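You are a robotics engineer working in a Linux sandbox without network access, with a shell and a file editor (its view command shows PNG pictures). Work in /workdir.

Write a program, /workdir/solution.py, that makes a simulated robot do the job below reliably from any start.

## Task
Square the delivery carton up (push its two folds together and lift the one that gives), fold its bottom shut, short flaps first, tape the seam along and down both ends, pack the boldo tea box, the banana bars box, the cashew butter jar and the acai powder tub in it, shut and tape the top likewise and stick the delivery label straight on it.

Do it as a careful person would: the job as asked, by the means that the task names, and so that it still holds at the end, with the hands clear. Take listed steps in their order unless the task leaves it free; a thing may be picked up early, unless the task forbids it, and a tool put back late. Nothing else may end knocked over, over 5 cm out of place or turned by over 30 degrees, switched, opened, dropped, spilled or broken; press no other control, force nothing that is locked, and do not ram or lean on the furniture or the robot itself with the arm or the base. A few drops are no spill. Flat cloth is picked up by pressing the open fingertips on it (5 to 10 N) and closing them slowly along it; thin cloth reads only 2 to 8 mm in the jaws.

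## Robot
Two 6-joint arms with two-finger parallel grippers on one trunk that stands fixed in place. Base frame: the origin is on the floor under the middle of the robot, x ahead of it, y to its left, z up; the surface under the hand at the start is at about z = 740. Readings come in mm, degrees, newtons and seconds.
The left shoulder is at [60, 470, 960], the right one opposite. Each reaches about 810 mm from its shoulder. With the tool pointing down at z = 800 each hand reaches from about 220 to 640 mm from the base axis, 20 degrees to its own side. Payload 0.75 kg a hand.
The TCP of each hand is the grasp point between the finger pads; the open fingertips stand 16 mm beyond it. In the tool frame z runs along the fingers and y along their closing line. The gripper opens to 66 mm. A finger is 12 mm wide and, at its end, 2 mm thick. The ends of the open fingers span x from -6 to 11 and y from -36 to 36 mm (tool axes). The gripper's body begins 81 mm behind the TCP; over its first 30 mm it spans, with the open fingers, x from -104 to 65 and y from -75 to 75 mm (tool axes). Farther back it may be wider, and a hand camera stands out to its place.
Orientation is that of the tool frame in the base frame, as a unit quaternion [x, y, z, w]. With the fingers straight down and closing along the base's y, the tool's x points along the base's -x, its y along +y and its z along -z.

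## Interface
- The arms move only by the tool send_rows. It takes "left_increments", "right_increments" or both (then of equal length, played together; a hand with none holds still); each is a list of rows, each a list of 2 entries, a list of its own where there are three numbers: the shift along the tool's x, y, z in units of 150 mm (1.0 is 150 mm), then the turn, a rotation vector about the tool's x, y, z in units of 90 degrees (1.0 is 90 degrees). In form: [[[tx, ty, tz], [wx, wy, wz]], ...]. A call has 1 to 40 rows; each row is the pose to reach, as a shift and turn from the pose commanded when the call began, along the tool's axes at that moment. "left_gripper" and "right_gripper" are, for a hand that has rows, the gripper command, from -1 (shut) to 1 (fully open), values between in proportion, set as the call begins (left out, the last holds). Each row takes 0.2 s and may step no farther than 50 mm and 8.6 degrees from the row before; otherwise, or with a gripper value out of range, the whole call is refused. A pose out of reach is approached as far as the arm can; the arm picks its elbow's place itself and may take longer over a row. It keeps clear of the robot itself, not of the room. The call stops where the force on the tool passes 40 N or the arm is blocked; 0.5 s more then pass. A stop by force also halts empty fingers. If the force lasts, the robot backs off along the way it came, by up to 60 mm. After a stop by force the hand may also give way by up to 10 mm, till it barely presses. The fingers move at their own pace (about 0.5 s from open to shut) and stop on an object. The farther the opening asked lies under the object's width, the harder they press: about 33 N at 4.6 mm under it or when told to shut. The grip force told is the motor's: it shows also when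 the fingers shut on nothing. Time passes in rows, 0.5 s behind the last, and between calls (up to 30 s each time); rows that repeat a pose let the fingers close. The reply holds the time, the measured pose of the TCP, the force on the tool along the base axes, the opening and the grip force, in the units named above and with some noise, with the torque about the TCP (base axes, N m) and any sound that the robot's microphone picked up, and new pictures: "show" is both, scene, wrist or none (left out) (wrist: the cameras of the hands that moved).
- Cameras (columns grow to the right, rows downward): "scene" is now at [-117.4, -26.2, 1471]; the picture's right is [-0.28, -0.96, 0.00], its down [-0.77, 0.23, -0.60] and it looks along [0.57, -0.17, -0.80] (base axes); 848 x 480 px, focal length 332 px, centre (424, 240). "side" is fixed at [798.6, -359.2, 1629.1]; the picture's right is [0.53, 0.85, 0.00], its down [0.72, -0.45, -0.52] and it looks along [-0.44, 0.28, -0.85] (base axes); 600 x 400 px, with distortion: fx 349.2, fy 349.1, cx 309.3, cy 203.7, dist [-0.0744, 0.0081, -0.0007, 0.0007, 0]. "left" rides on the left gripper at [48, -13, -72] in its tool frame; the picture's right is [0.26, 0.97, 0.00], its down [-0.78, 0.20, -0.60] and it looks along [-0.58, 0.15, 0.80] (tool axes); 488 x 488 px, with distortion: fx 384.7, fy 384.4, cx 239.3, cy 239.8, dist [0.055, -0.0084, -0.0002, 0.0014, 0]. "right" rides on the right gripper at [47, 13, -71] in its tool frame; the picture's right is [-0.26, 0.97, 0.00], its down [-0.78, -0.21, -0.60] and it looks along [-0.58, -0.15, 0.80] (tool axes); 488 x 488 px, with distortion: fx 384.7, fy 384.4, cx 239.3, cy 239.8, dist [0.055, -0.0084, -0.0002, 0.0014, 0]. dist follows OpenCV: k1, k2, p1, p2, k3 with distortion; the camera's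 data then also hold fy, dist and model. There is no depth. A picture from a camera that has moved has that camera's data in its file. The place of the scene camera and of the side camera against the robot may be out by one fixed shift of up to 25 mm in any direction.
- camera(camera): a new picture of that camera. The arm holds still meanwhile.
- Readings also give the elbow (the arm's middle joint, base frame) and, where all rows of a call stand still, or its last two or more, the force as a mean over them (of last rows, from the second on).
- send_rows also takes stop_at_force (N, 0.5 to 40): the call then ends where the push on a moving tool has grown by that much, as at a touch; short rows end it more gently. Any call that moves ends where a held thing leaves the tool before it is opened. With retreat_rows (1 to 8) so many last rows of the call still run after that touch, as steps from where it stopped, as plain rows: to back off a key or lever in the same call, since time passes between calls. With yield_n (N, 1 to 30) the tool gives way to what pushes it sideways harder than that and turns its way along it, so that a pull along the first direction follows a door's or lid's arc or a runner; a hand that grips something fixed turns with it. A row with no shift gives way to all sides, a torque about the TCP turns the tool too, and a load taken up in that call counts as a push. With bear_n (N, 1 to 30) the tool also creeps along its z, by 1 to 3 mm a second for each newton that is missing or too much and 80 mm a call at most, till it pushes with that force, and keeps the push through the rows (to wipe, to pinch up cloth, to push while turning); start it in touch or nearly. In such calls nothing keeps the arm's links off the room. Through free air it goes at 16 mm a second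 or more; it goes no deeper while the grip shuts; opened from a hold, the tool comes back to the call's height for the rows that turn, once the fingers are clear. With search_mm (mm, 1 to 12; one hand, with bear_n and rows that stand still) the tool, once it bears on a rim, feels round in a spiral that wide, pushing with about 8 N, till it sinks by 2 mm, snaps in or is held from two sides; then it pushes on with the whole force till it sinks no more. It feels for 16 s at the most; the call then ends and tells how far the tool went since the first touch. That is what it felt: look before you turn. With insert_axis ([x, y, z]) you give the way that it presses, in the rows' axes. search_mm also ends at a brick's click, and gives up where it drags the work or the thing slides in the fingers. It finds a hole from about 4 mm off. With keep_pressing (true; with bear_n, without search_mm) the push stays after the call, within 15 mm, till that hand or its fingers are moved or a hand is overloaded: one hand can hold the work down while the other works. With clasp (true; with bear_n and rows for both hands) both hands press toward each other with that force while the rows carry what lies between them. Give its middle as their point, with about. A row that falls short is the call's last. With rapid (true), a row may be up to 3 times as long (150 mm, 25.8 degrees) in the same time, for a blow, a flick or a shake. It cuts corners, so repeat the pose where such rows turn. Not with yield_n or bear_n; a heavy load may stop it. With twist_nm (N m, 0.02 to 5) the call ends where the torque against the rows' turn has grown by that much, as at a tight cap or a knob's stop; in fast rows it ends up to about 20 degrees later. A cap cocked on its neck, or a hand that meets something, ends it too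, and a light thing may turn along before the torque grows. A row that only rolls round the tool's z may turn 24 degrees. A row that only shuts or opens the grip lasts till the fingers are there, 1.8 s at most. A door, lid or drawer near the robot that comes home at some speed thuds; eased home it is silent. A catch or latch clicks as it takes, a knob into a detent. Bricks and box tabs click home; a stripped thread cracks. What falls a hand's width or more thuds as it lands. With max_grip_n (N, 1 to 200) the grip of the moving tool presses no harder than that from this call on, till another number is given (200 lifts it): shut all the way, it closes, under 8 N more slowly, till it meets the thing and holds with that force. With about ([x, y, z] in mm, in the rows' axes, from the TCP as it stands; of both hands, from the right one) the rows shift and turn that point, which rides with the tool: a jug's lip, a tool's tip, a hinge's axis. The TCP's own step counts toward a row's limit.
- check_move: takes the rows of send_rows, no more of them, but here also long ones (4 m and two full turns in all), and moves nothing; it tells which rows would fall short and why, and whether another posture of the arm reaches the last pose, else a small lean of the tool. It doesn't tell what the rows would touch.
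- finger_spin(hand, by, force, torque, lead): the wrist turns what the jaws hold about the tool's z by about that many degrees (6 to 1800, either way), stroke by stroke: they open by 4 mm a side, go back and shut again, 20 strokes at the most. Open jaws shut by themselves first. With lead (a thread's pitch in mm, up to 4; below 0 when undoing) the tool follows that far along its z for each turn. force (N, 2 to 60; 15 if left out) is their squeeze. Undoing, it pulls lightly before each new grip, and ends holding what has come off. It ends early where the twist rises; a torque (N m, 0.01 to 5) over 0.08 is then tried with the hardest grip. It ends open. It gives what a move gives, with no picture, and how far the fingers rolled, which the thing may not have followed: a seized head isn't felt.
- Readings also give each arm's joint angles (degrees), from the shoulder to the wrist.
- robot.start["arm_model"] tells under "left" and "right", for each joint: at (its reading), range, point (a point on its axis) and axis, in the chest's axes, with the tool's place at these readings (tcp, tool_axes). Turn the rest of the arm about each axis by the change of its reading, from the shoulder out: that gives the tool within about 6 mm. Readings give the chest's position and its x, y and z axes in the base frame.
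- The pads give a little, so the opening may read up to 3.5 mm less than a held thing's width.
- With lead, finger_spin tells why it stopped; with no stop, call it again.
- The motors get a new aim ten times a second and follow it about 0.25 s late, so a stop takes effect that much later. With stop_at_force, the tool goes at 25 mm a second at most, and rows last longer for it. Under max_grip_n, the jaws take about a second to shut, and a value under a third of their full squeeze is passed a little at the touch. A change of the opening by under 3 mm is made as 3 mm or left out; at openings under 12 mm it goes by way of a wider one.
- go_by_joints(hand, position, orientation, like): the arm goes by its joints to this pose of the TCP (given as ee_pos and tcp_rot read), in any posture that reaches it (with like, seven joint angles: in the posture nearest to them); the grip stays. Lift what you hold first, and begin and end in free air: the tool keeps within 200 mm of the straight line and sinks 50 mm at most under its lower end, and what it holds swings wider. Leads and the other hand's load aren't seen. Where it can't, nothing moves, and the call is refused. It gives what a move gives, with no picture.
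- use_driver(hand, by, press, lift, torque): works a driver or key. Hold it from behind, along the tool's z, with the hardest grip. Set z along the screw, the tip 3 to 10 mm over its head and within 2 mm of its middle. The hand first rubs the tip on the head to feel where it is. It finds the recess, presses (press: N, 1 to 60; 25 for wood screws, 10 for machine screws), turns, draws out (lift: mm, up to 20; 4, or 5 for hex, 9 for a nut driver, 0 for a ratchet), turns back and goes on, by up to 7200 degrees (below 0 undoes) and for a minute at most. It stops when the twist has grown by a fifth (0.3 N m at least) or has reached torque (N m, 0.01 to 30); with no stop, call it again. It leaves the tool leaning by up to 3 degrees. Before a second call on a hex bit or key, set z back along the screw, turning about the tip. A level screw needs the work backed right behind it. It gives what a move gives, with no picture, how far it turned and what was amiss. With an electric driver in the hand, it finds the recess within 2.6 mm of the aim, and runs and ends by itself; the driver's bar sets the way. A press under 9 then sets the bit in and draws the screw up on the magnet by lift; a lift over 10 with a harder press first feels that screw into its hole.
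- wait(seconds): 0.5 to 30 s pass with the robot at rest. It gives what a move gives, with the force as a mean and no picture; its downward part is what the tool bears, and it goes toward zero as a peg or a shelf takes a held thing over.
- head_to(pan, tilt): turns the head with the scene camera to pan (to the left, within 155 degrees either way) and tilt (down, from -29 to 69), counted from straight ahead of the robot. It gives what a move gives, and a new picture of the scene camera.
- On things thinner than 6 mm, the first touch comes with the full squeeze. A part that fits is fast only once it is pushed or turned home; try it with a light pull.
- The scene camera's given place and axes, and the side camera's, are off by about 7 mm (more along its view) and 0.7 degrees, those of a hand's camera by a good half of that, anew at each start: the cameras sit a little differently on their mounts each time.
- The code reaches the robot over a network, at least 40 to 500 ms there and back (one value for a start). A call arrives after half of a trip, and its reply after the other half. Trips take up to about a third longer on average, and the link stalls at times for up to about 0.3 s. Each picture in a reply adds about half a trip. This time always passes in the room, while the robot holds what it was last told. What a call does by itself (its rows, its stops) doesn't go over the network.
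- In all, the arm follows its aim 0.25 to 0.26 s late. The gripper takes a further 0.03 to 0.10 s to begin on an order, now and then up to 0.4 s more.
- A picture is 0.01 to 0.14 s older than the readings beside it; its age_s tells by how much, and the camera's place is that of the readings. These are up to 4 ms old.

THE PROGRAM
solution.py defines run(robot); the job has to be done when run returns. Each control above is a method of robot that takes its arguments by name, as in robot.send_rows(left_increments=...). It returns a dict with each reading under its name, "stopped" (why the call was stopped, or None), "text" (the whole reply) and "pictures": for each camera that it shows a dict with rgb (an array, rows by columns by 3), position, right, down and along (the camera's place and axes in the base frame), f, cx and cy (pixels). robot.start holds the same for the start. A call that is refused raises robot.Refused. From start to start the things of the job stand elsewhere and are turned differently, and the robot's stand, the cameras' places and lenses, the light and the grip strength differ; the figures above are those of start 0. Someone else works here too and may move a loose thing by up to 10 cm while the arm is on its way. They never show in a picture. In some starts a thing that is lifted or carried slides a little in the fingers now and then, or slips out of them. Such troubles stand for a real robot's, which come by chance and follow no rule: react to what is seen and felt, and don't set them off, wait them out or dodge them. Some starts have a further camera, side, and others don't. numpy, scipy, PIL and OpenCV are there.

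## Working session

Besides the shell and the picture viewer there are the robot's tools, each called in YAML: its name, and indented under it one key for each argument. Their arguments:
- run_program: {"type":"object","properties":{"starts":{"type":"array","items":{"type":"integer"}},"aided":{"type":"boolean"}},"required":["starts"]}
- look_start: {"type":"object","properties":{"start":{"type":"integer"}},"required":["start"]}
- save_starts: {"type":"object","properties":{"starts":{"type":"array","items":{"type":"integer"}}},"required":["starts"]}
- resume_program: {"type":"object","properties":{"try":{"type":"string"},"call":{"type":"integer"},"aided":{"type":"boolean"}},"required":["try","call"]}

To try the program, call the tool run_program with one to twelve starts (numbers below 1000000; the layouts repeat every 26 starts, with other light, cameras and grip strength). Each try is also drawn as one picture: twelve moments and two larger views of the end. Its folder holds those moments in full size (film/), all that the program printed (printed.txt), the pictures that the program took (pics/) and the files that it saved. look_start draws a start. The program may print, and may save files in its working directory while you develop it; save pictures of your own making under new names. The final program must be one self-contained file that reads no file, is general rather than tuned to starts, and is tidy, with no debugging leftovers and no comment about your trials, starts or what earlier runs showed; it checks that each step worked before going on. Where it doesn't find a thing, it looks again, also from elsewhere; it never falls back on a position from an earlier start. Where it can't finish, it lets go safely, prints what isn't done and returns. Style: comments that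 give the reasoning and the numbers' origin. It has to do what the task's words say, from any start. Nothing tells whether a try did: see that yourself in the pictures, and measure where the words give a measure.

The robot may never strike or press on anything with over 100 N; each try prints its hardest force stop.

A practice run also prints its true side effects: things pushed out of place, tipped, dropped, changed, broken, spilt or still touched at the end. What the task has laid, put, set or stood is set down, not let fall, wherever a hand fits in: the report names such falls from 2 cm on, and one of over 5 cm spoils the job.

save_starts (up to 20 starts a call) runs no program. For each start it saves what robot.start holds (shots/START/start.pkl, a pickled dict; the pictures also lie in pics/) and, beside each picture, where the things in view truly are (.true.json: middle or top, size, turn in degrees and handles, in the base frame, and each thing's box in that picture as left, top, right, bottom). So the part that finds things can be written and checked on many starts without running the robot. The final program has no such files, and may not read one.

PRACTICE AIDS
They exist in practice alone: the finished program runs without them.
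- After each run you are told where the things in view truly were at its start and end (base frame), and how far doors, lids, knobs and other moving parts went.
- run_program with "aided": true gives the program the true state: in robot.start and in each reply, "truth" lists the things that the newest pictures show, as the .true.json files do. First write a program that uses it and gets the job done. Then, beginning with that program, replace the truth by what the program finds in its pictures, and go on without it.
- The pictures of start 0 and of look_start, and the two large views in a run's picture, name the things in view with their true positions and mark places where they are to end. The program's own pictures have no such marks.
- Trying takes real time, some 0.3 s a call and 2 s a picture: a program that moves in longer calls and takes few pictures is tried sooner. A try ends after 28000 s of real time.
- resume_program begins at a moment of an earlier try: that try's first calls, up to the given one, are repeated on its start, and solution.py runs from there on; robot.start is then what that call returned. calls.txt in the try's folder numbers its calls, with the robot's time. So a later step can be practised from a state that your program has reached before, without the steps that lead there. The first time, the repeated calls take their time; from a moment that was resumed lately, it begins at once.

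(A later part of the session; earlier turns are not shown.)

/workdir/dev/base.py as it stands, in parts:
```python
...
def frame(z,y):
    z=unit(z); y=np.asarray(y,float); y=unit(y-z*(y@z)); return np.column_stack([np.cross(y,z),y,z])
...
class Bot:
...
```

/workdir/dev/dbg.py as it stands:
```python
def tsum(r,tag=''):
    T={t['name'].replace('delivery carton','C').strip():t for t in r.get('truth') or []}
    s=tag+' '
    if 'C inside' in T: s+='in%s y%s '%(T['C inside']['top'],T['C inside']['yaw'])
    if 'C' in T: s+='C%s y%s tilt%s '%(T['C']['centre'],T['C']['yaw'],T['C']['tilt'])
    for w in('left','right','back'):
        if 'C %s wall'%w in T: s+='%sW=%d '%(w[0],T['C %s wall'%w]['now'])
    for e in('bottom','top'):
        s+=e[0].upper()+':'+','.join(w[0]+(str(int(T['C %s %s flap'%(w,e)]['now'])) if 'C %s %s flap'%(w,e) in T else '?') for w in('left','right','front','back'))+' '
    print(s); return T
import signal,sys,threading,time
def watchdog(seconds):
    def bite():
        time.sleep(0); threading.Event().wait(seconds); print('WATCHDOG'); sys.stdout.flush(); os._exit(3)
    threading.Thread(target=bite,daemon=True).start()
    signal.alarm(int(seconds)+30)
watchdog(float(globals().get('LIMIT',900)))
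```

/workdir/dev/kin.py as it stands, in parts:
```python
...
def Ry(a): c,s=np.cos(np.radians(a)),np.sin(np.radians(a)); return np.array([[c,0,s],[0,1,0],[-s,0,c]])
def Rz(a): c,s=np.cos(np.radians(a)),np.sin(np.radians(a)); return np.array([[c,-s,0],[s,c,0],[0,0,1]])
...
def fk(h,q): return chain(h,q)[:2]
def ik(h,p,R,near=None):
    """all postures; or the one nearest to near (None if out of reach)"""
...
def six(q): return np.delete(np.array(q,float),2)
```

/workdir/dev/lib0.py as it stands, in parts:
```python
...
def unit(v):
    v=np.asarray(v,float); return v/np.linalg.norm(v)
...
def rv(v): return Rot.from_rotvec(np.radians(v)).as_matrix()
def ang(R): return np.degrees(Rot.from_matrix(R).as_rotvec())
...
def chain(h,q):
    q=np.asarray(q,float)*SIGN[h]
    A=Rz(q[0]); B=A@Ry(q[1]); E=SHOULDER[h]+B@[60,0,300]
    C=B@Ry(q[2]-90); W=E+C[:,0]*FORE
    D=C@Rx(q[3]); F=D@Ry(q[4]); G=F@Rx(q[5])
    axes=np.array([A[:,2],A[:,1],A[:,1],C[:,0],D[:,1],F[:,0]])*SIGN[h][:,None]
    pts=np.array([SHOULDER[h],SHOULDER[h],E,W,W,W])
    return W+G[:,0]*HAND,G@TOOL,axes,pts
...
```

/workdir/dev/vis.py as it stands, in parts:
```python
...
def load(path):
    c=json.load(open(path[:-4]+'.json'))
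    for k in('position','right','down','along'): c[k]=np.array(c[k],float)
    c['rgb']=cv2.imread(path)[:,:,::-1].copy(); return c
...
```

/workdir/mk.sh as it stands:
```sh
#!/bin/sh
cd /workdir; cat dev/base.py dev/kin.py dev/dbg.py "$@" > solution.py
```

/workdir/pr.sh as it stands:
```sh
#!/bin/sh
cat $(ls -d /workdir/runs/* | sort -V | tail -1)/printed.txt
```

```bash
cd /workdir
cat > dev/e3.py <<'EOF'
def go(b,h,q):
    p,R=fk(h,q)
    b.last=b.r.go_by_joints(hand=h,position=p.tolist(),orientation=Rot.from_matrix(R).as_quat().tolist(),like=np.insert(q,2,0).tolist()); b.cmd[h]=(p,R); return b.last
def run(robot):
    b=Bot(robot); rng=np.random.default_rng(1); log=[]
    for h,o in(('right','left'),('left','right')):
        sg=1 if h=='left' else -1
        r=go(b,o,np.array([0,0,80,0,90,0.])); print([l for l in r['text'].split('\n') if not l.startswith(('left_','right_'))])
        n=0
        for k in range(3000):
            if n>=36: break
            p=np.array([rng.uniform(330,500),sg*rng.uniform(-60,450),rng.uniform(920,1050)])
            tgt=np.array([rng.uniform(450,750),rng.uniform(-300,100),rng.uniform(740,850)])
            R=frame(tgt-p,[0,1,0])@Rz(rng.uniform(-100,100))@Ry(35)
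            if R[2,2]>0.0: continue
            q0=six(b.last[h+'_joint angles'])
            Q=ik(h,p,R)
            if not Q: continue
            q=min(Q,key=lambda q:np.abs(q-q0).sum())
            if abs(q[4])<12 or abs(q[3])>150 or abs(q[5])>160: continue
            if max(fk(h,q0+(q-q0)*t)[0][0] for t in np.linspace(0,1,15))>570 or min(fk(h,q0+(q-q0)*t)[0][2] for t in np.linspace(0,1,15))<880: continue
            t0=time.time()
            try: r=go(b,h,q)
            except robot.Refused as e: print('refused',e); continue
            t1=time.time(); pic=robot.camera(camera=h); n+=1
            r=dict(r); r['pictures']=pic['pictures']; r['pictures'][h]['rgb']=cv2.imencode('.jpg',r['pictures'][h]['rgb'],[1,97])[1]
            log.append((h,q,r))
            print(h,n,q,six(r[h+'_joint angles'])-q,r['stopped'],r['time_s'],round(t1-t0,1),round(time.time()-t1,1))
        pickle.dump(log,open('cal.pkl','wb'))
EOF
./mk.sh dev/e3.py
```

```text
(no output)
```

run_program:
  starts: [0]

```text
start 0: the program ran to its end; ended at 180 s after 146 calls; force stops 0; side effects: none; picture: runs/006_start0/film.png
truly, at the start (base frame, mm): boldo tea box middle [259.0, 185.0, 770.0], turned 67.0 degrees; delivery carton inside top [339.0, -188.0, 818.0], turned -92.0 degrees; banana bars box middle [415.0, 50.0, 761.0], turned -15.0 degrees; cashew butter jar middle [389.0, 217.0, 773.0], turned 52.0 degrees; acai powder tub middle [558.0, -55.0, 777.0], turned 93.0 degrees; delivery label middle [535.0, 95.0, 815.0], turned -87.0 degrees; label feeder middle [561.0, 96.0, 777.0], turned -87.0 degrees; delivery carton back wall middle [379.0, -339.0, 751.0], turned to 178.0 degrees (shut 90.0, open 0.0); delivery carton back top flap middle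 [467.0, -342.0, 751.0], turned to 0.0 degrees (shut 90.0, open 0.0); delivery carton back bottom flap middle [290.0, -336.0, 751.0], turned to 0.0 degrees (shut 90.0, open 0.0); delivery carton left bottom flap middle [300.0, -152.0, 748.0], turned to 0.0 degrees (shut 90.0, open 0.0); delivery carton left wall middle [385.0, -154.0, 748.0], turned to 2.0 degrees (shut 90.0, open 0.0); delivery carton front top flap middle [472.0, -193.0, 742.0], turned to 0.0 degrees (shut 90.0, open 0.0); delivery carton front bottom flap middle [295.0, -187.0, 742.0], turned to 0.0 degrees (shut 90.0, open 0.0); delivery carton left top flap middle [470.0, -157.0, 748.0], turned to 0.0 degrees (shut 90.0, open 0.0); leaflet middle [736.0, -259.0, 873.0], turned -87.0 degrees
truly, at the end (base frame, mm): delivery carton middle [384.0, -190.0, 742.0], turned -92.0 degrees; boldo tea box middle [259.0, 185.0, 770.0], turned 67.0 degrees; delivery carton inside top [339.0, -188.0, 818.0], turned -92.0 degrees; banana bars box middle [415.0, 50.0, 761.0], turned -15.0 degrees; cashew butter jar middle [389.0, 217.0, 773.0], turned 52.0 degrees; acai powder tub middle [558.0, -55.0, 777.0], turned 93.0 degrees; delivery label middle [535.0, 95.0, 815.0], turned -87.0 degrees; label feeder middle [561.0, 96.0, 777.0], turned -87.0 degrees; green tape gun middle [471.0, -591.0, 769.0], turned 13.0 degrees; delivery carton back top flap middle [467.0, -342.0, 751.0], turned to 0.0 degrees (shut 90.0, open 0.0); delivery carton back wall middle [379.0, -339.0, 751.0], turned to 178.0 degrees (shut 90.0, open 0.0); delivery carton left bottom flap middle [300.0, -152.0, 748.0], turned to 0.0 degrees (shut 90.0, open 0.0); delivery carton left wall middle [385.0, -154.0, 748.0], turned to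 2.0 degrees (shut 90.0, open 0.0); delivery carton back bottom flap middle [290.0, -336.0, 751.0], turned to 0.0 degrees (shut 90.0, open 0.0); delivery carton left top flap middle [470.0, -157.0, 748.0], turned to 0.0 degrees (shut 90.0, open 0.0); delivery carton front bottom flap middle [295.0, -187.0, 742.0], turned to 0.0 degrees (shut 90.0, open 0.0)
truly, parts that move: delivery carton back wall turns from 90 (shut) to 0 (open) degrees: 178 at the start, 178 to 178 on the way, 178 at the end; delivery carton back top flap turns from 90 (shut) to 0 (open) degrees: 0 at the start, 0 to 0 on the way, 0 at the end; delivery carton back bottom flap turns from 90 (shut) to 0 (open) degrees: 0 at the start, 0 to 0 on the way, 0 at the end; delivery carton left bottom flap turns from 90 (shut) to 0 (open) degrees: 0 at the start, 0 to 0 on the way, 0 at the end; delivery carton left wall turns from 90 (shut) to 0 (open) degrees: 2 at the start, 2 to 2 on the way, 2 at the end; delivery carton front top flap turns from 90 (shut) to 0 (open) degrees: 0 at the start, 0 to 0 on the way, 0 at the end; delivery carton front bottom flap turns from 90 (shut) to 0 (open) degrees: 0 at the start, 0 to 0 on the way, 0 at the end; delivery carton left top flap turns from 90 (shut) to 0 (open) degrees: 0 at the start, 0 to 0 on the way, 0 at the end
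86.8  69.5  44.8 -25.2] [ 0.2  0.5  0.6 -0.3 -0.4  0.2] None 115.0 3.3 1.0
left 12 [11.  19.7 93.6 65.6 98.9 -9.6] [ 0.1  1.9 -0.2 -0.3 -0.4 -0.1] None 117.1 2.0 0.9
left 13 [  -8.6  -20.3  142.8   51.8   33.4 -111.9] [ 0.   0.9  0.  -0.1  0.3  0.3] None 119.4 2.3 0.9
left 14 [ 10.5  -6.9 137.7 -70.  -14.   -8.7] [ 0.3  0.1 -0.1 -0.1  0.7 -0. ] None 122.8 3.2 1.4
left 15 [39.5 13.  89.  40.1 70.6 -3.4] [-0.   0.3  0.7 -0.6 -0.3  0.2] None 125.9 5.0 0.8
left 16 [  1.3 -17.3 152.6 -62.9 -24.  -19.4] [ 0.2  1.   0.1  0.5  0.5 -0.4] None 128.9 4.2 1.0
left 17 [   5.2  -18.7  126.5 -144.5  -58.5   95.9] [-0.   0.9  0.8 -0.   0.3  0.1] None 131.5 2.9 1.4
left 18 [ 44.2   5.  116.2  47.6  27.4   0.2] [-0.2  0.3  0.8 -0.3 -0.1  0.1] None 136.2 6.1 0.8
left 19 [ 22.4 -16.5 139.4  33.9  14.7 -78.9] [ 0.1  1.1 -0.2 -1.2  0.5  1.2] None 138.3 1.9 0.8
left 20 [ 29.1   1.6 111.7  36.8  43.3 -35.3] [ 0.   0.2  0.8 -0.4 -0.1  0.1] None 139.8 1.7 1.0
left 21 [ 22.5   3.3 104.5  25.7  61.9 -31.6] [ 0.   0.3  0.6  0.2 -0.1 -0.1] None 141.2 1.3 0.8
left 22 [ 61.   29.3  93.5  79.7 -37.4  37.6] [-0.2  0.3  0.7  0.2  0.6 -0.4] None 144.1 4.3 1.0
left 23 [ -9.2  13.   85.2  36.3  90.9 -59.2] [ 0.1  1.6  0.7 -0.2 -0.2  0.2] None 147.6 4.6 1.3
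left 24 [10.6 34.1 93.2 78.3 84.4 28.2] [-0.   0.6 -0.4 -0.7  0.4 -0.2] None 149.7 3.4 0.9
left 25 [23.4 29.7 94.6 98.5 68.  32.3] [ 0.1  2.1 -0.3 -0.8  0.4 -0.1] None 151.1 1.7 0.9
left 26 [ 28.6  11.8 100.7  25.5  53.8  -5.7] [-0.   1.7  0.1  0.   0.2  0.2] None 153.5 3.8 0.9
left 27 [ 15.1 -24.  125.   -0.5  43.1 -59.4] [ 0.3  1.1 -0.1 -0.1  0.6  0.5] None 155.2 2.5 0.8
left 28 [-10.7  31.5  80.1  37.9 104.  -67.8] [-0.   0.3  0.7 -0.6 -0.4 -0. ] None 157.4 2.1 1.2
left 29 [ 40.2  -5.4 104.6 -10.1  56.3  14.4] [-0.1  1.4 -0.2  0.3  0.5 -0.3] None 159.5 2.1 0.8
left 30 [ 67.3  36.4  79.6 107.7 -43.2  25.2] [-0.2  0.4  0.8 -0.1  0.5  0. ] None 162.8 4.9 0.8
left 31 [   7.   -13.7  142.  -115.   -35.    46.4] [ 0.3  1.   0.   0.  -0.1 -0.2] None 168.1 7.5 1.4
left 32 [   6.8    5.7  124.2 -104.1  -74.1  152.9] [ 0.1  0.2  0.7 -0.5  0.5 -0.4] None 170.4 3.9 0.9
left 33 [ 62.5  24.  105.2 -81.3  59.2  24.2] [-0.1  0.4  0.7 -0.1 -0.4  0.1] None 174.0 5.4 1.1
left 34 [ 64.9  39.4  64.  -40.8  86.6  10. ] [ 0.   0.6  0.5 -0.1  0.1 -0.2] None 175.8 2.6 0.9
left 35 [ 52.   27.8  75.6 -24.6  53.3   8. ] [ 0.1  2.3 -0.2 -0.2  0.6  0.2] None 177.5 1.8 1.2
left 36 [ 32.1  -4.1 123.   44.4  37.3 -18.8] [ 0.1  1.5 -0.3 -0.5  0.5  0.2] None 179.8 2.4 0.8
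```

```bash
cd /workdir; ./pr.sh | awk 'NR%6==1' | cut -c1-250; ls $(ls -d runs/* | tail -1)
```

```text
['time_s: 1.9', 'chest position: [-0.1, 0.0, 960.0]', 'chest axes: [[1.0, 0.0001, 0.0], [-0.0001, 1.0, 0.0], [0.0, 0.0, 1.0]]', 'head pan, tilt: [-16.3, 53.5]']
right 6 [ -5.   22.8  74.6  40.7 102.9   8.4] [ 0.1  0.2  1.  -0.7 -0.4 -0.1] None 15.5 2.9 0.9
right 12 [ 39.8   4.   92.6 -13.5  73.2  13.7] [-0.3  1.2  0.7  0.4  0.3 -0.4] None 27.7 2.5 0.7
right 18 [  7.6  11.  103.3  65.   57.   48.4] [ 0.1  0.4  0.9 -0.4 -0.3 -0.1] None 45.7 2.7 0.6
right 24 [  8.4   4.5 109.3  44.9  82.3 -32.9] [ 0.2  0.2  0.8 -0.5 -0.3 -0.1] None 57.5 2.8 0.8
right 30 [ 53.1  28.3  88.3 -55.7  61.5   9.9] [-0.   0.1  1.   0.7  0.  -0.6] None 72.8 3.1 1.0
right 36 [  2.2 -10.3 117.4  16.8  65.8 -44. ] [ 0.2  1.3  0.7  0.1 -0.1  0.2] None 87.3 2.7 0.7
left 5 [-21.5  13.2 106.2  59.7 111.2 -25.7] [-0.2  1.6 -0.2 -0.6 -0.2 -0. ] None 100.2 1.8 0.8
left 11 [ 32.2  30.5  86.8  69.5  44.8 -25.2] [ 0.2  0.5  0.6 -0.3 -0.4  0.2] None 115.0 3.3 1.0
left 17 [   5.2  -18.7  126.5 -144.5  -58.5   95.9] [-0.   0.9  0.8 -0.   0.3  0.1] None 131.5 2.9 1.4
left 23 [ -9.2  13.   85.2  36.3  90.9 -59.2] [ 0.1  1.6  0.7 -0.2 -0.2  0.2] None 147.6 4.6 1.3
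left 29 [ 40.2  -5.4 104.6 -10.1  56.3  14.4] [-0.1  1.4 -0.2  0.3  0.5 -0.3] None 159.5 2.1 0.8
left 35 [ 52.   27.8  75.6 -24.6  53.3   8. ] [ 0.1  2.3 -0.2 -0.2  0.6  0.2] None 177.5 1.8 1.2
cal.pkl
calls.txt
film
film.png
pics
printed.txt
solution.py
```

```bash
cd /workdir
mkdir -p data; cp runs/006_start0/cal.pkl data/cal0.pkl
cat > dev/sfm.py <<'EOF'
exec(open('/workdir/dev/lib0.py').read())
import sys,itertools
log=pickle.load(open(sys.argv[1],'rb'))
sift=cv2.SIFT_create(1200,contrastThreshold=0.02)
F=[]
for h,q,r in log:
    c=r['pictures'][h]; im=cv2.imdecode(c['rgb'],1); g=cv2.cvtColor(im,cv2.COLOR_RGB2GRAY)
    k,d=sift.detectAndCompute(g,None); uv=np.array([p.pt for p in k])
    K=np.array([[c['f'],0,c['cx']],[0,c['fy'],c['cy']],[0,0,1]])
    xy=cv2.undistortPoints(uv[:,None]+0.25,K,c['dist'])[:,0]
    d=np.sqrt(d/d.sum(1,keepdims=True)); F.append((xy,d.astype(np.float32),np.column_stack([c['right'],c['down'],c['along']]),c['position']))
par={}
def find(a):
    while par.setdefault(a,a)!=a: par[a]=par[par[a]]; a=par[a]
    return a
npair=0
for i,j in itertools.combinations(range(len(F)),2):
    S=F[i][1]@F[j][1].T; b=S.argmax(1); s1=S.max(1); back=S.argmax(0); S[np.arange(len(b)),b]=-1; s2=S.max(1)
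    ok=np.where((np.sqrt(np.maximum(2-2*s1,0))<0.75*np.sqrt(2-2*s2))&(back[b]==np.arange(len(b))))[0]
    if len(ok)<15: continue
    a=np.c_[F[i][0][ok],np.ones(len(ok))]@F[i][2].T; c=np.c_[F[j][0][b[ok]],np.ones(len(ok))]@F[j][2].T
    E,m=cv2.findEssentialMat(F[i][0][ok],F[j][0][b[ok]],np.eye(3),cv2.RANSAC,0.999,1/385)
    if m is None or m.sum()<15: continue
    npair+=1
    for k in ok[m[:,0]>0]: par[find((i,k))]=find((j,b[k]))
tr={}
for a in list(par): tr.setdefault(find(a),[]).append(a)
tracks=[[(i,F[i][0][k]) for i,k in t] for t in tr.values() if len(t)>=4 and len(set(i for i,k in t))==len(t)]
print(npair,len(tracks),np.bincount([i for t in tracks for i,_ in t],minlength=len(F)))
pickle.dump(tracks,open(sys.argv[1]+'.tr','wb'))
EOF
timeout 500 python3 dev/sfm.py data/cal0.pkl
cat > dev/ba.py <<'EOF'
exec(open('/workdir/dev/lib0.py').read())
import sys
from scipy.sparse import coo_matrix,diags
from scipy.sparse.linalg import spsolve
log=pickle.load(open(sys.argv[1],'rb')); tracks=pickle.load(open(sys.argv[1]+'.tr','rb'))
R0=np.array([Rot.from_matrix(np.column_stack([r['pictures'][h][k] for k in('right','down','along')])).as_matrix() for h,q,r in log]); P0=np.array([r['pictures'][h]['position'] for h,q,r in log])
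R=R0.copy();P=P0.copy(); N=len(R)
def tri(t):
    A=np.zeros((3,3));b=np.zeros(3)
    for i,xy in t:
        d=unit(R[i]@[*xy,1]); M=np.eye(3)-np.outer(d,d); A+=M;b+=M@P[i]
    X=np.linalg.solve(A+1e-9*np.eye(3),b)
    e=[(R[i].T@(X-P[i])) for i,_ in t]
    if min(v[2] for v in e)<80: return X,9
    return X,np.median([np.linalg.norm(v[:2]/v[2]-xy) for v,(i,xy) in zip(e,t)])
def skew(v):
    o=np.zeros(len(v)); return np.array([[o,-v[:,2],v[:,1]],[v[:,2],o,-v[:,0]],[-v[:,1],v[:,0],o]]).transpose(2,0,1)
for thr,sc in((.1,10),(.02,2),(.004,.7)):
    T=[(t,tri(t)) for t in tracks]; T=[(t,X) for t,(X,e) in T if e<thr]
    X=np.array([x for _,x in T]); ci=np.array([i for t,_ in T for i,_ in t]); pi=np.array([k for k,(t,_) in enumerate(T) for _ in t]); ob=np.array([xy for t,_ in T for _,xy in t]); M=len(ci)
    for it in range(10):
        d=X[pi]-P[ci]; v=np.einsum('nji,nj->ni',R[ci],d); v[:,2]=np.maximum(v[:,2],20); e=(v[:,:2]/v[:,2:]-ob)*385
        w=1/np.sqrt(1+(e**2).sum(1)/sc**2)
        J=np.zeros((M,2,3)); J[:,0,0]=J[:,1,1]=1/v[:,2]; J[:,:,2]=-v[:,:2]/v[:,2:]**2; J=J*385*w[:,None,None]@R[ci].transpose(0,2,1)
        JJ=np.concatenate([-J,J@skew(d),J],2); cols=np.c_[ci[:,None]*6+np.arange(6),N*6+pi[:,None]*3+np.arange(3)]
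        A=coo_matrix((JJ.ravel(),(np.repeat(np.arange(2*M),9),np.repeat(cols,2,0).ravel())),shape=(2*M,N*6+3*len(X))).tocsr()
        pw=np.r_[np.tile([1/100.]*3+[1/.06**2]*3,N)*0.05,np.full(3*len(X),1e-6)]
        pr=np.r_[np.c_[P-P0,Rot.from_matrix(R@R0.transpose(0,2,1)).as_rotvec()].ravel(),np.zeros(3*len(X))]
        s=-spsolve((A.T@A+diags(pw)).tocsc(),A.T@(e*w[:,None]).ravel()+pw*pr,permc_spec='MMD_AT_PLUS_A')
        c=s[:6*N].reshape(N,6); P+=c[:,:3]; R=Rot.from_rotvec(c[:,3:]).as_matrix()@R; X+=s[6*N:].reshape(-1,3)
    print(len(X),np.median(np.linalg.norm(e,axis=1)))
cnt=np.bincount(ci[np.linalg.norm(e,axis=1)<1],minlength=N)
pickle.dump((R,P,R0,P0,cnt,X),open(sys.argv[1]+'.ba','wb'))
for i in range(0,N,3): print(log[i][0],log[i][1],P[i]-P0[i],ang(R[i]@R0[i].T),cnt[i])
EOF
timeout 500 python3 dev/ba.py data/cal0.pkl
```

```text
1403 1750 [161 138 192 229  97 170 157 218  80 177 137 195  59 249 158 120 207 110 264 132 216 132 262 191  40 191  71  55 254 160  11 169 201 101 154 171 256 110 214
 113 181 107 162 225 337 289 186 211 229 246 112 264 282 190 281 293 215 109 135 103  54 154 139 149 139  48 226 172 193  98 206 235]
1632 0.5090226748459881
1543 0.3680502060773485
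1393 0.2899187615921397
right [-23.3  15.1 122.3  68.5  79.9 -42.1] [ 2.  10.4  3.2] [ 1.5 -0.7 -0.4] 102
right [-20.   12.5 109.   43.9 103.1 -50.2] [5.9 7.3 1.2] [ 2.1 -0.5  0. ] 180
right [ 30.5  -3.3 105.2  32.6  61.5  36.8] [0.2 6.9 6.6] [1.6 0.9 0.8] 93
right [ -5.   13.  114.8  70.7  91.1 -14.8] [4.  4.  3.9] [ 2.  -0.3 -0.3] 111
right [  72.4   20.3   99.3  -66.1   53.1 -158.1] [0.2 7.4 3.2] [-0.1  1.5  0. ] 34
right [ 22.1   8.9 123.5 101.3  28.  -23.3] [-2.4  8.4  6.3] [ 1.2  0.4 -0.2] 77
right [-14.3  -7.9 112.4  30.3  83.3 -70.2] [ 5.2  8.4 -1.2] [ 2.1 -0.2  0.7] 207
right [ 21.   10.5 119.9  75.   50.3   1. ] [2.  5.4 9.1] [ 1.5  0.3 -0. ] 73
right [ 45.8   2.7 112.4 -30.2  74.6   1.7] [-2.3  8.6  3.3] [1.  1.7 0.3] 13
right [ 58.5  42.7  51.1 -55.9 124.3 -25. ] [-3.   6.3  3.4] [1.  2.3 0.7] 33
right [10.9 12.9 89.1 33.8 69.9 93.3] [ 6.5 14.8  8.2] [1.8 0.6 0.7] 9
right [ 65.3   6.2 106.5 133.5 -40.6 -27.2] [-2.5  7.9  2.9] [0.4 1.5 0.4] 63
left [ 38.8   6.5 130.5  22.2 -15.6 -74.1] [ -2.6 -11.    1.4] [ 2.4 -0.7 -2.5] 192
left [-21.7  25.  101.3  51.7 108.8 -33.2] [ -4.8 -13.8  -3.6] [ 1.  -0.4 -1. ] 74
left [ 72.4  24.9 111.3  54.8 -45.9  63.5] [ 3.7  2.2 -3.9] [ 2.8 -1.4 -1.1] 130
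left [  43.1    1.2  132.5   76.8  -23.  -135.5] [ -0.6 -12.5   0.9] [ 2.3 -0.4 -2.8] 207
left [  -8.6  -20.3  142.8   51.8   33.4 -111.9] [ -2.9 -13.8   1.1] [ 2.2  0.3 -2.5] 182
left [  1.3 -17.3 152.6 -62.9 -24.  -19.4] [ -3.8 -16.3   0.7] [ 2.9  0.1 -2.2] 213
left [ 22.4 -16.5 139.4  33.9  14.7 -78.9] [ -0.9 -11.6   0.6] [ 2.4 -0.4 -2.4] 212
left [ 61.   29.3  93.5  79.7 -37.4  37.6] [ 0.8  4.3 -4.9] [ 3.1 -1.1 -1.1] 87
left [23.4 29.7 94.6 98.5 68.  32.3] [ -8.8  -5.2 -12. ] [ 2.2 -1.8 -1.2] 31
left [-10.7  31.5  80.1  37.9 104.  -67.8] [ -4.9 -11.8  -0.5] [ 0.8  0.1 -1.4] 107
left [   7.   -13.7  142.  -115.   -35.    46.4] [ -3.5 -12.4   0.9] [ 2.2 -0.7 -2.1] 181
left [ 64.9  39.4  64.  -40.8  86.6  10. ] [ 7.2 -2.  -0.6] [ 2.2 -0.6 -1.5] 60
```

```bash
cd /workdir; cat > dev/fit.py <<'EOF'
exec(open('/workdir/dev/lib0.py').read())
import sys
from scipy.optimize import least_squares
np.set_printoptions(precision=2)
log=pickle.load(open(sys.argv[1],'rb')); R,P,R0,P0,cnt,X=pickle.load(open(sys.argv[1]+'.ba','rb'))
def tau(h,q):
    p,Rt,ax,pt=chain(h,q); ms=[(0.8,(pt[1]+pt[2])/2,2),(0.9,(pt[2]+pt[3])/2,3),(0.8,pt[3]+Rt@[-5,0,85],6)]
    return np.array([sum(m*9.81e-3*np.cross(c-pt[j],[0,0,-1])@ax[j] for m,c,n in ms if j<n) for j in range(6)])
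D=[]
for i,(h,qc,r) in enumerate(log):
    if cnt[i]<30: continue
    Rt=Rot.from_quat(r[h+'_tcp_rot']).as_matrix(); pt=np.array(r[h+'_ee_pos']); q=six(r[h+'_joint angles']); p,Rf=fk(h,q)
    D.append((i,h,q,tau(h,q),Rf.T@(P0[i]-p),Rf.T@R0[i],q-qc))
def res(x,mode):
    G=rv(x[:3]); out=[]
    for i,h,q,t,mp,mR,e in D:
        y=x[7:].reshape(2,-1)[int(h=='right')]
        d=y[:6].copy()
        if 'c' in mode: d+=y[12:18]*t
        if 'b' in mode: d+=y[18:24]*np.tanh(t/0.1)
        if 'e' in mode: d+=y[24:30]*np.tanh(e/0.1)
        if 's' in mode: d+=y[30:36]*np.sin(np.radians(q))+y[36:42]*np.cos(np.radians(q))
        if 'g' in mode: d+=y[42:48]*q/100
        p,Rt=fk(h,q+d); pc=p+Rt@(mp+y[6:9]); Rc=Rt@rv(y[9:12])@mR
        out+=list((G@(P[i]-[400,0,900])*(1+x[6]/100)+[400,0,900]+x[3:6]-pc))+list(ang(G@R[i]@Rc.T)*7)
    return np.r_[out,x*0.1]
for mode in('','c','cb','cbe','cbs','cbg'):
    s=least_squares(res,np.zeros(7+96),args=(mode,),loss='soft_l1',max_nfev=8); e=res(s.x,mode)[:6*len(D)].reshape(-1,6)
    print(mode,'rms pos',e[:,:3].std(0),'ang',e[:,3:].std(0)/7,'gauge',s.x[:7])
    for y in s.x[7:].reshape(2,-1): print('   ',*[v for v in y.reshape(-1,6) if np.abs(v).max()>1e-4])
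EOF
timeout 550 python3 dev/fit.py data/cal0.pkl
```

```text
 rms pos [1.71 3.52 1.5 ] ang [0.15 0.08 0.11] gauge [-0.2  -0.51 -0.54  0.35  0.6  -0.8   2.02]
    [ 0.16  0.47 -0.14 -1.98  0.37 -0.71] [-1.15 -0.14  0.38 -0.13 -0.59  1.09]
    [ 0.14 -0.68  0.36  1.68  0.47 -0.11] [ 0.65  0.55 -0.79 -0.01 -0.24 -0.43]
c rms pos [1.62 3.28 1.42] ang [0.11 0.07 0.1 ] gauge [-0.18 -0.51 -0.52  0.44  0.83 -0.98  2.18]
    [ 0.12  0.3  -0.05 -2.    0.37 -0.64] [-1.5  -0.19  0.51 -0.11 -0.58  1.15] [ 0.    0.01  0.    0.06  0.21 -0.  ]
    [ 0.14 -0.55  0.39  1.66  0.45 -0.15] [ 0.94  0.54 -1.05 -0.01 -0.19 -0.41] [ 0.   -0.01 -0.03 -0.33  0.09  0.05]
cb rms pos [1.65 3.35 1.42] ang [0.12 0.07 0.09] gauge [-0.2  -0.49 -0.53  0.38  0.74 -0.93  2.2 ]
    [ 0.11  0.17 -0.05 -2.    0.41 -0.65] [-1.43 -0.18  0.47 -0.08 -0.6   1.13] [-0.    0.01  0.01  0.02  0.25 -0.  ] [-0.    0.17 -0.05  0.04 -0.05 -0.01]
    [ 0.11 -0.35  0.25  1.68  0.5  -0.17] [ 0.87  0.52 -0.97 -0.   -0.19 -0.42] [-0.    0.01 -0.05 -0.33 -0.04  0.03] [-0.   -0.35  0.25  0.06  0.07  0.29]
cbe rms pos [1.59 3.14 1.41] ang [0.13 0.08 0.12] gauge [-0.21 -0.48 -0.55  0.31  0.72 -0.91  2.34]
    [ 0.13  0.08 -0.03 -2.02  0.4  -0.64] [-1.44 -0.19  0.44 -0.05 -0.6   1.13] [ 0.    0.02 -0.   -0.03  0.19 -0.  ] [-0.    0.08 -0.03  0.04 -0.02 -0.03] [0.06 0.12 0.01 0.03 0.03 0.05]
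    [ 0.1  -0.25  0.25  1.68  0.61 -0.16] [ 0.86  0.52 -0.96  0.01 -0.21 -0.41] [-0.    0.02 -0.06 -0.27 -0.05  0.03] [-0.   -0.25  0.25  0.09  0.11  0.28] [-0.18 -0.3  -0.02 -0.04 -0.08 -0.04]
cbs rms pos [1.77 3.27 1.46] ang [0.25 0.18 0.15] gauge [-0.28 -0.4  -0.47  0.08  0.2  -0.38  1.49]
    [ 0.14  0.11  0.   -1.56  0.21 -0.75] [-0.55 -0.1   0.13 -0.12 -0.4   0.96] [ 0.    0.03 -0.01 -0.02  0.13  0.02] [-0.    0.11  0.   -0.06  0.06  0.16] [-0.52 -0.13 -0.03 -0.06 -0.24 -0.22] [ 0.53  0.13  0.06 -0.35  0.04 -0.06]
    [ 0.13 -0.14  0.06  1.4   0.31 -0.15] [ 0.24  0.31 -0.25 -0.03 -0.16 -0.36] [ 0.   -0.04 -0.01 -0.1  -0.02  0.02] [ 0.   -0.14  0.06  0.03  0.05  0.19] [0.4  0.09 0.04 0.49 0.5  0.04] [-0.04 -0.14  0.04  0.44 -0.02 -0.02]
cbg rms pos [1.06 1.59 1.07] ang [0.08 0.07 0.09] gauge [-0.16 -0.41 -0.52  0.69  0.79 -1.54  2.46]
    [ 0.26  0.04  0.07 -2.01  0.43 -0.55] [-3.35  0.12  0.66 -0.07 -0.55  1.23] [-0.    0.02  0.11 -0.02  0.11  0.01] [-0.    0.04  0.07 -0.   -0.04  0.05] [-0.58 -0.26 -0.19 -0.05 -0.28 -0.05]
    [-0.15 -0.14 -0.19  1.69  0.29 -0.22] [ 2.98  0.95 -2.04  0.   -0.21 -0.38] [-0.    0.02 -0.11 -0.44  0.08  0.04] [-0.   -0.14 -0.19  0.13  0.08  0.36] [ 0.9   0.14  0.5  -0.08  0.59  0.2 ]
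```

```bash
cd /workdir; python3 - <<'EOF'
s=open('dev/fit.py').read()
s=s.replace("for mode in('','c','cb','cbe','cbs','cbg'):","for mode in('','c','cb','cbe'):").replace("loss='soft_l1',max_nfev=8","method='lm',max_nfev=600")
open('dev/fit.py','w').write(s)
EOF
timeout 550 python3 dev/fit.py data/cal0.pkl
```

```text
 rms pos [0.46 0.47 0.41] ang [0.06 0.06 0.05] gauge [-0.36 -0.31 -0.8  -0.74 -4.54 -1.62  2.53]
    [ 0.45  0.07  0.29 -1.91  0.44 -0.89] [-5.75  0.08  3.55 -0.01 -0.62  0.8 ]
    [-0.29  0.12 -0.    1.63  0.19 -0.12] [ 8.36  1.39 -8.04 -0.01 -0.07 -0.59]
c rms pos [0.43 0.46 0.4 ] ang [0.05 0.04 0.05] gauge [-0.34 -0.3  -0.78 -0.55 -4.14 -1.78  2.52]
    [ 0.42  0.16  0.12 -1.89  0.45 -0.73] [-5.71  0.27  3.45 -0.02 -0.63  0.98] [ 0.   -0.01  0.05  0.19  0.02  0.56]
    [-0.27  0.33  0.05  1.64  0.17 -0.53] [ 8.15  1.79 -7.87 -0.01 -0.06 -0.18] [ 0.   -0.03 -0.03 -0.14 -0.05 -0.63]
cb rms pos [0.44 0.46 0.4 ] ang [0.05 0.04 0.05] gauge [-0.34 -0.31 -0.78 -0.52 -4.12 -1.75  2.53]
    [ 0.41  0.08  0.05 -1.89  0.45 -0.77] [-5.72  0.24  3.44 -0.02 -0.63  0.94] [ 0.   -0.01  0.06  0.15  0.13  0.39] [ 0.    0.08  0.05  0.02 -0.04  0.01]
    [-0.26  0.16  0.02  1.64  0.18 -0.57] [ 8.12  1.8  -7.84 -0.   -0.06 -0.15] [ 0.   -0.02 -0.03 -0.21 -0.19 -0.2 ] [ 0.    0.16  0.02  0.02  0.04 -0.03]
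cbe rms pos [0.43 0.45 0.39] ang [0.05 0.04 0.05] gauge [-0.34 -0.3  -0.78 -0.6  -4.15 -1.79  2.51]
    [ 0.42  0.08  0.06 -1.89  0.44 -0.87] [-5.75  0.14  3.47 -0.01 -0.62  0.83] [ 0.   -0.01  0.05  0.1   0.08  0.44] [ 0.    0.08  0.06  0.03 -0.03  0.  ] [-0.   -0.02  0.    0.02  0.03  0.01]
    [-0.26  0.3   0.07  1.65  0.17 -0.55] [ 8.12  1.77 -7.88  0.   -0.06 -0.16] [ 0.   -0.03 -0.06 -0.21 -0.21 -0.22] [ 0.    0.3   0.07  0.03  0.05 -0.05] [ 0.   -0.22  0.02 -0.    0.02  0.  ]
```

```bash
cd /workdir
cat > dev/fit2.py <<'EOF'
exec(open('/workdir/dev/lib0.py').read())
np.set_printoptions(precision=3)
log=pickle.load(open('data/cal0.pkl','rb'))
def taus(h,q):
    p,Rt,ax,pt=chain(h,q); ms=[(pt[2],2),(pt[3],3),(pt[3]+Rt@[0,0,100],6)]
    return np.array([[9.81e-3*np.cross(c-pt[j],[0,0,-1])@ax[j]*(j<n) for c,n in ms] for j in range(6)])
prev={}; D=[]
for h,qc,r in log:
    q=six(r[h+'_joint angles'])
    if h in prev: D.append((q-qc,qc-prev[h],taus(h,q),h=='left'))
    prev[h]=qc
for j in range(6):
  for side in (0,1):
    d=[x for x in D if abs(x[1][j])>4 and x[3]==side]
    e=np.array([x[0][j] for x in d]); s=np.sign([x[1][j] for x in d]); T=np.array([x[2][j] for x in d]); t=T@[.85,.6,.7]
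    A=np.c_[np.ones(len(s)),s,t,s*np.abs(t)]
    c=np.linalg.lstsq(A,e,rcond=1e-6)[0]; print(j,side,c,'rms',(A@c-e).std().round(3),'t',t.min().round(1),t.max().round(1))
EOF
python3 dev/fit2.py
```

```text
0 0 [ 0.01  -0.157  0.     0.   ] rms 0.104 t 0.0 0.0
0 1 [ 0.036 -0.087  0.     0.   ] rms 0.103 t 0.0 0.0
1 0 [ 0.489  0.039  0.083 -0.124] rms 0.075 t 3.0 8.6
1 1 [ 0.101 -0.303  0.149 -0.067] rms 0.079 t 2.6 8.6
2 0 [ 0.374 -0.913 -0.012  0.119] rms 0.143 t 2.9 4.0
2 1 [-0.067 -0.128  0.091 -0.068] rms 0.166 t 2.7 4.1
3 0 [-0.035 -0.263  0.651 -0.037] rms 0.18 t -0.5 0.5
3 1 [-0.063 -0.075  0.669 -0.406] rms 0.262 t -0.5 0.4
4 0 [ 0.079 -0.22   0.312 -0.171] rms 0.14 t -0.6 0.3
4 1 [ 0.121 -0.257  0.222 -0.203] rms 0.111 t -0.5 0.5
5 0 [ 0.017 -0.215  0.    -0.   ] rms 0.223 t -0.0 0.0
5 1 [ 0.03 -0.15 -0.   -0.  ] rms 0.276 t -0.0 0.0
```

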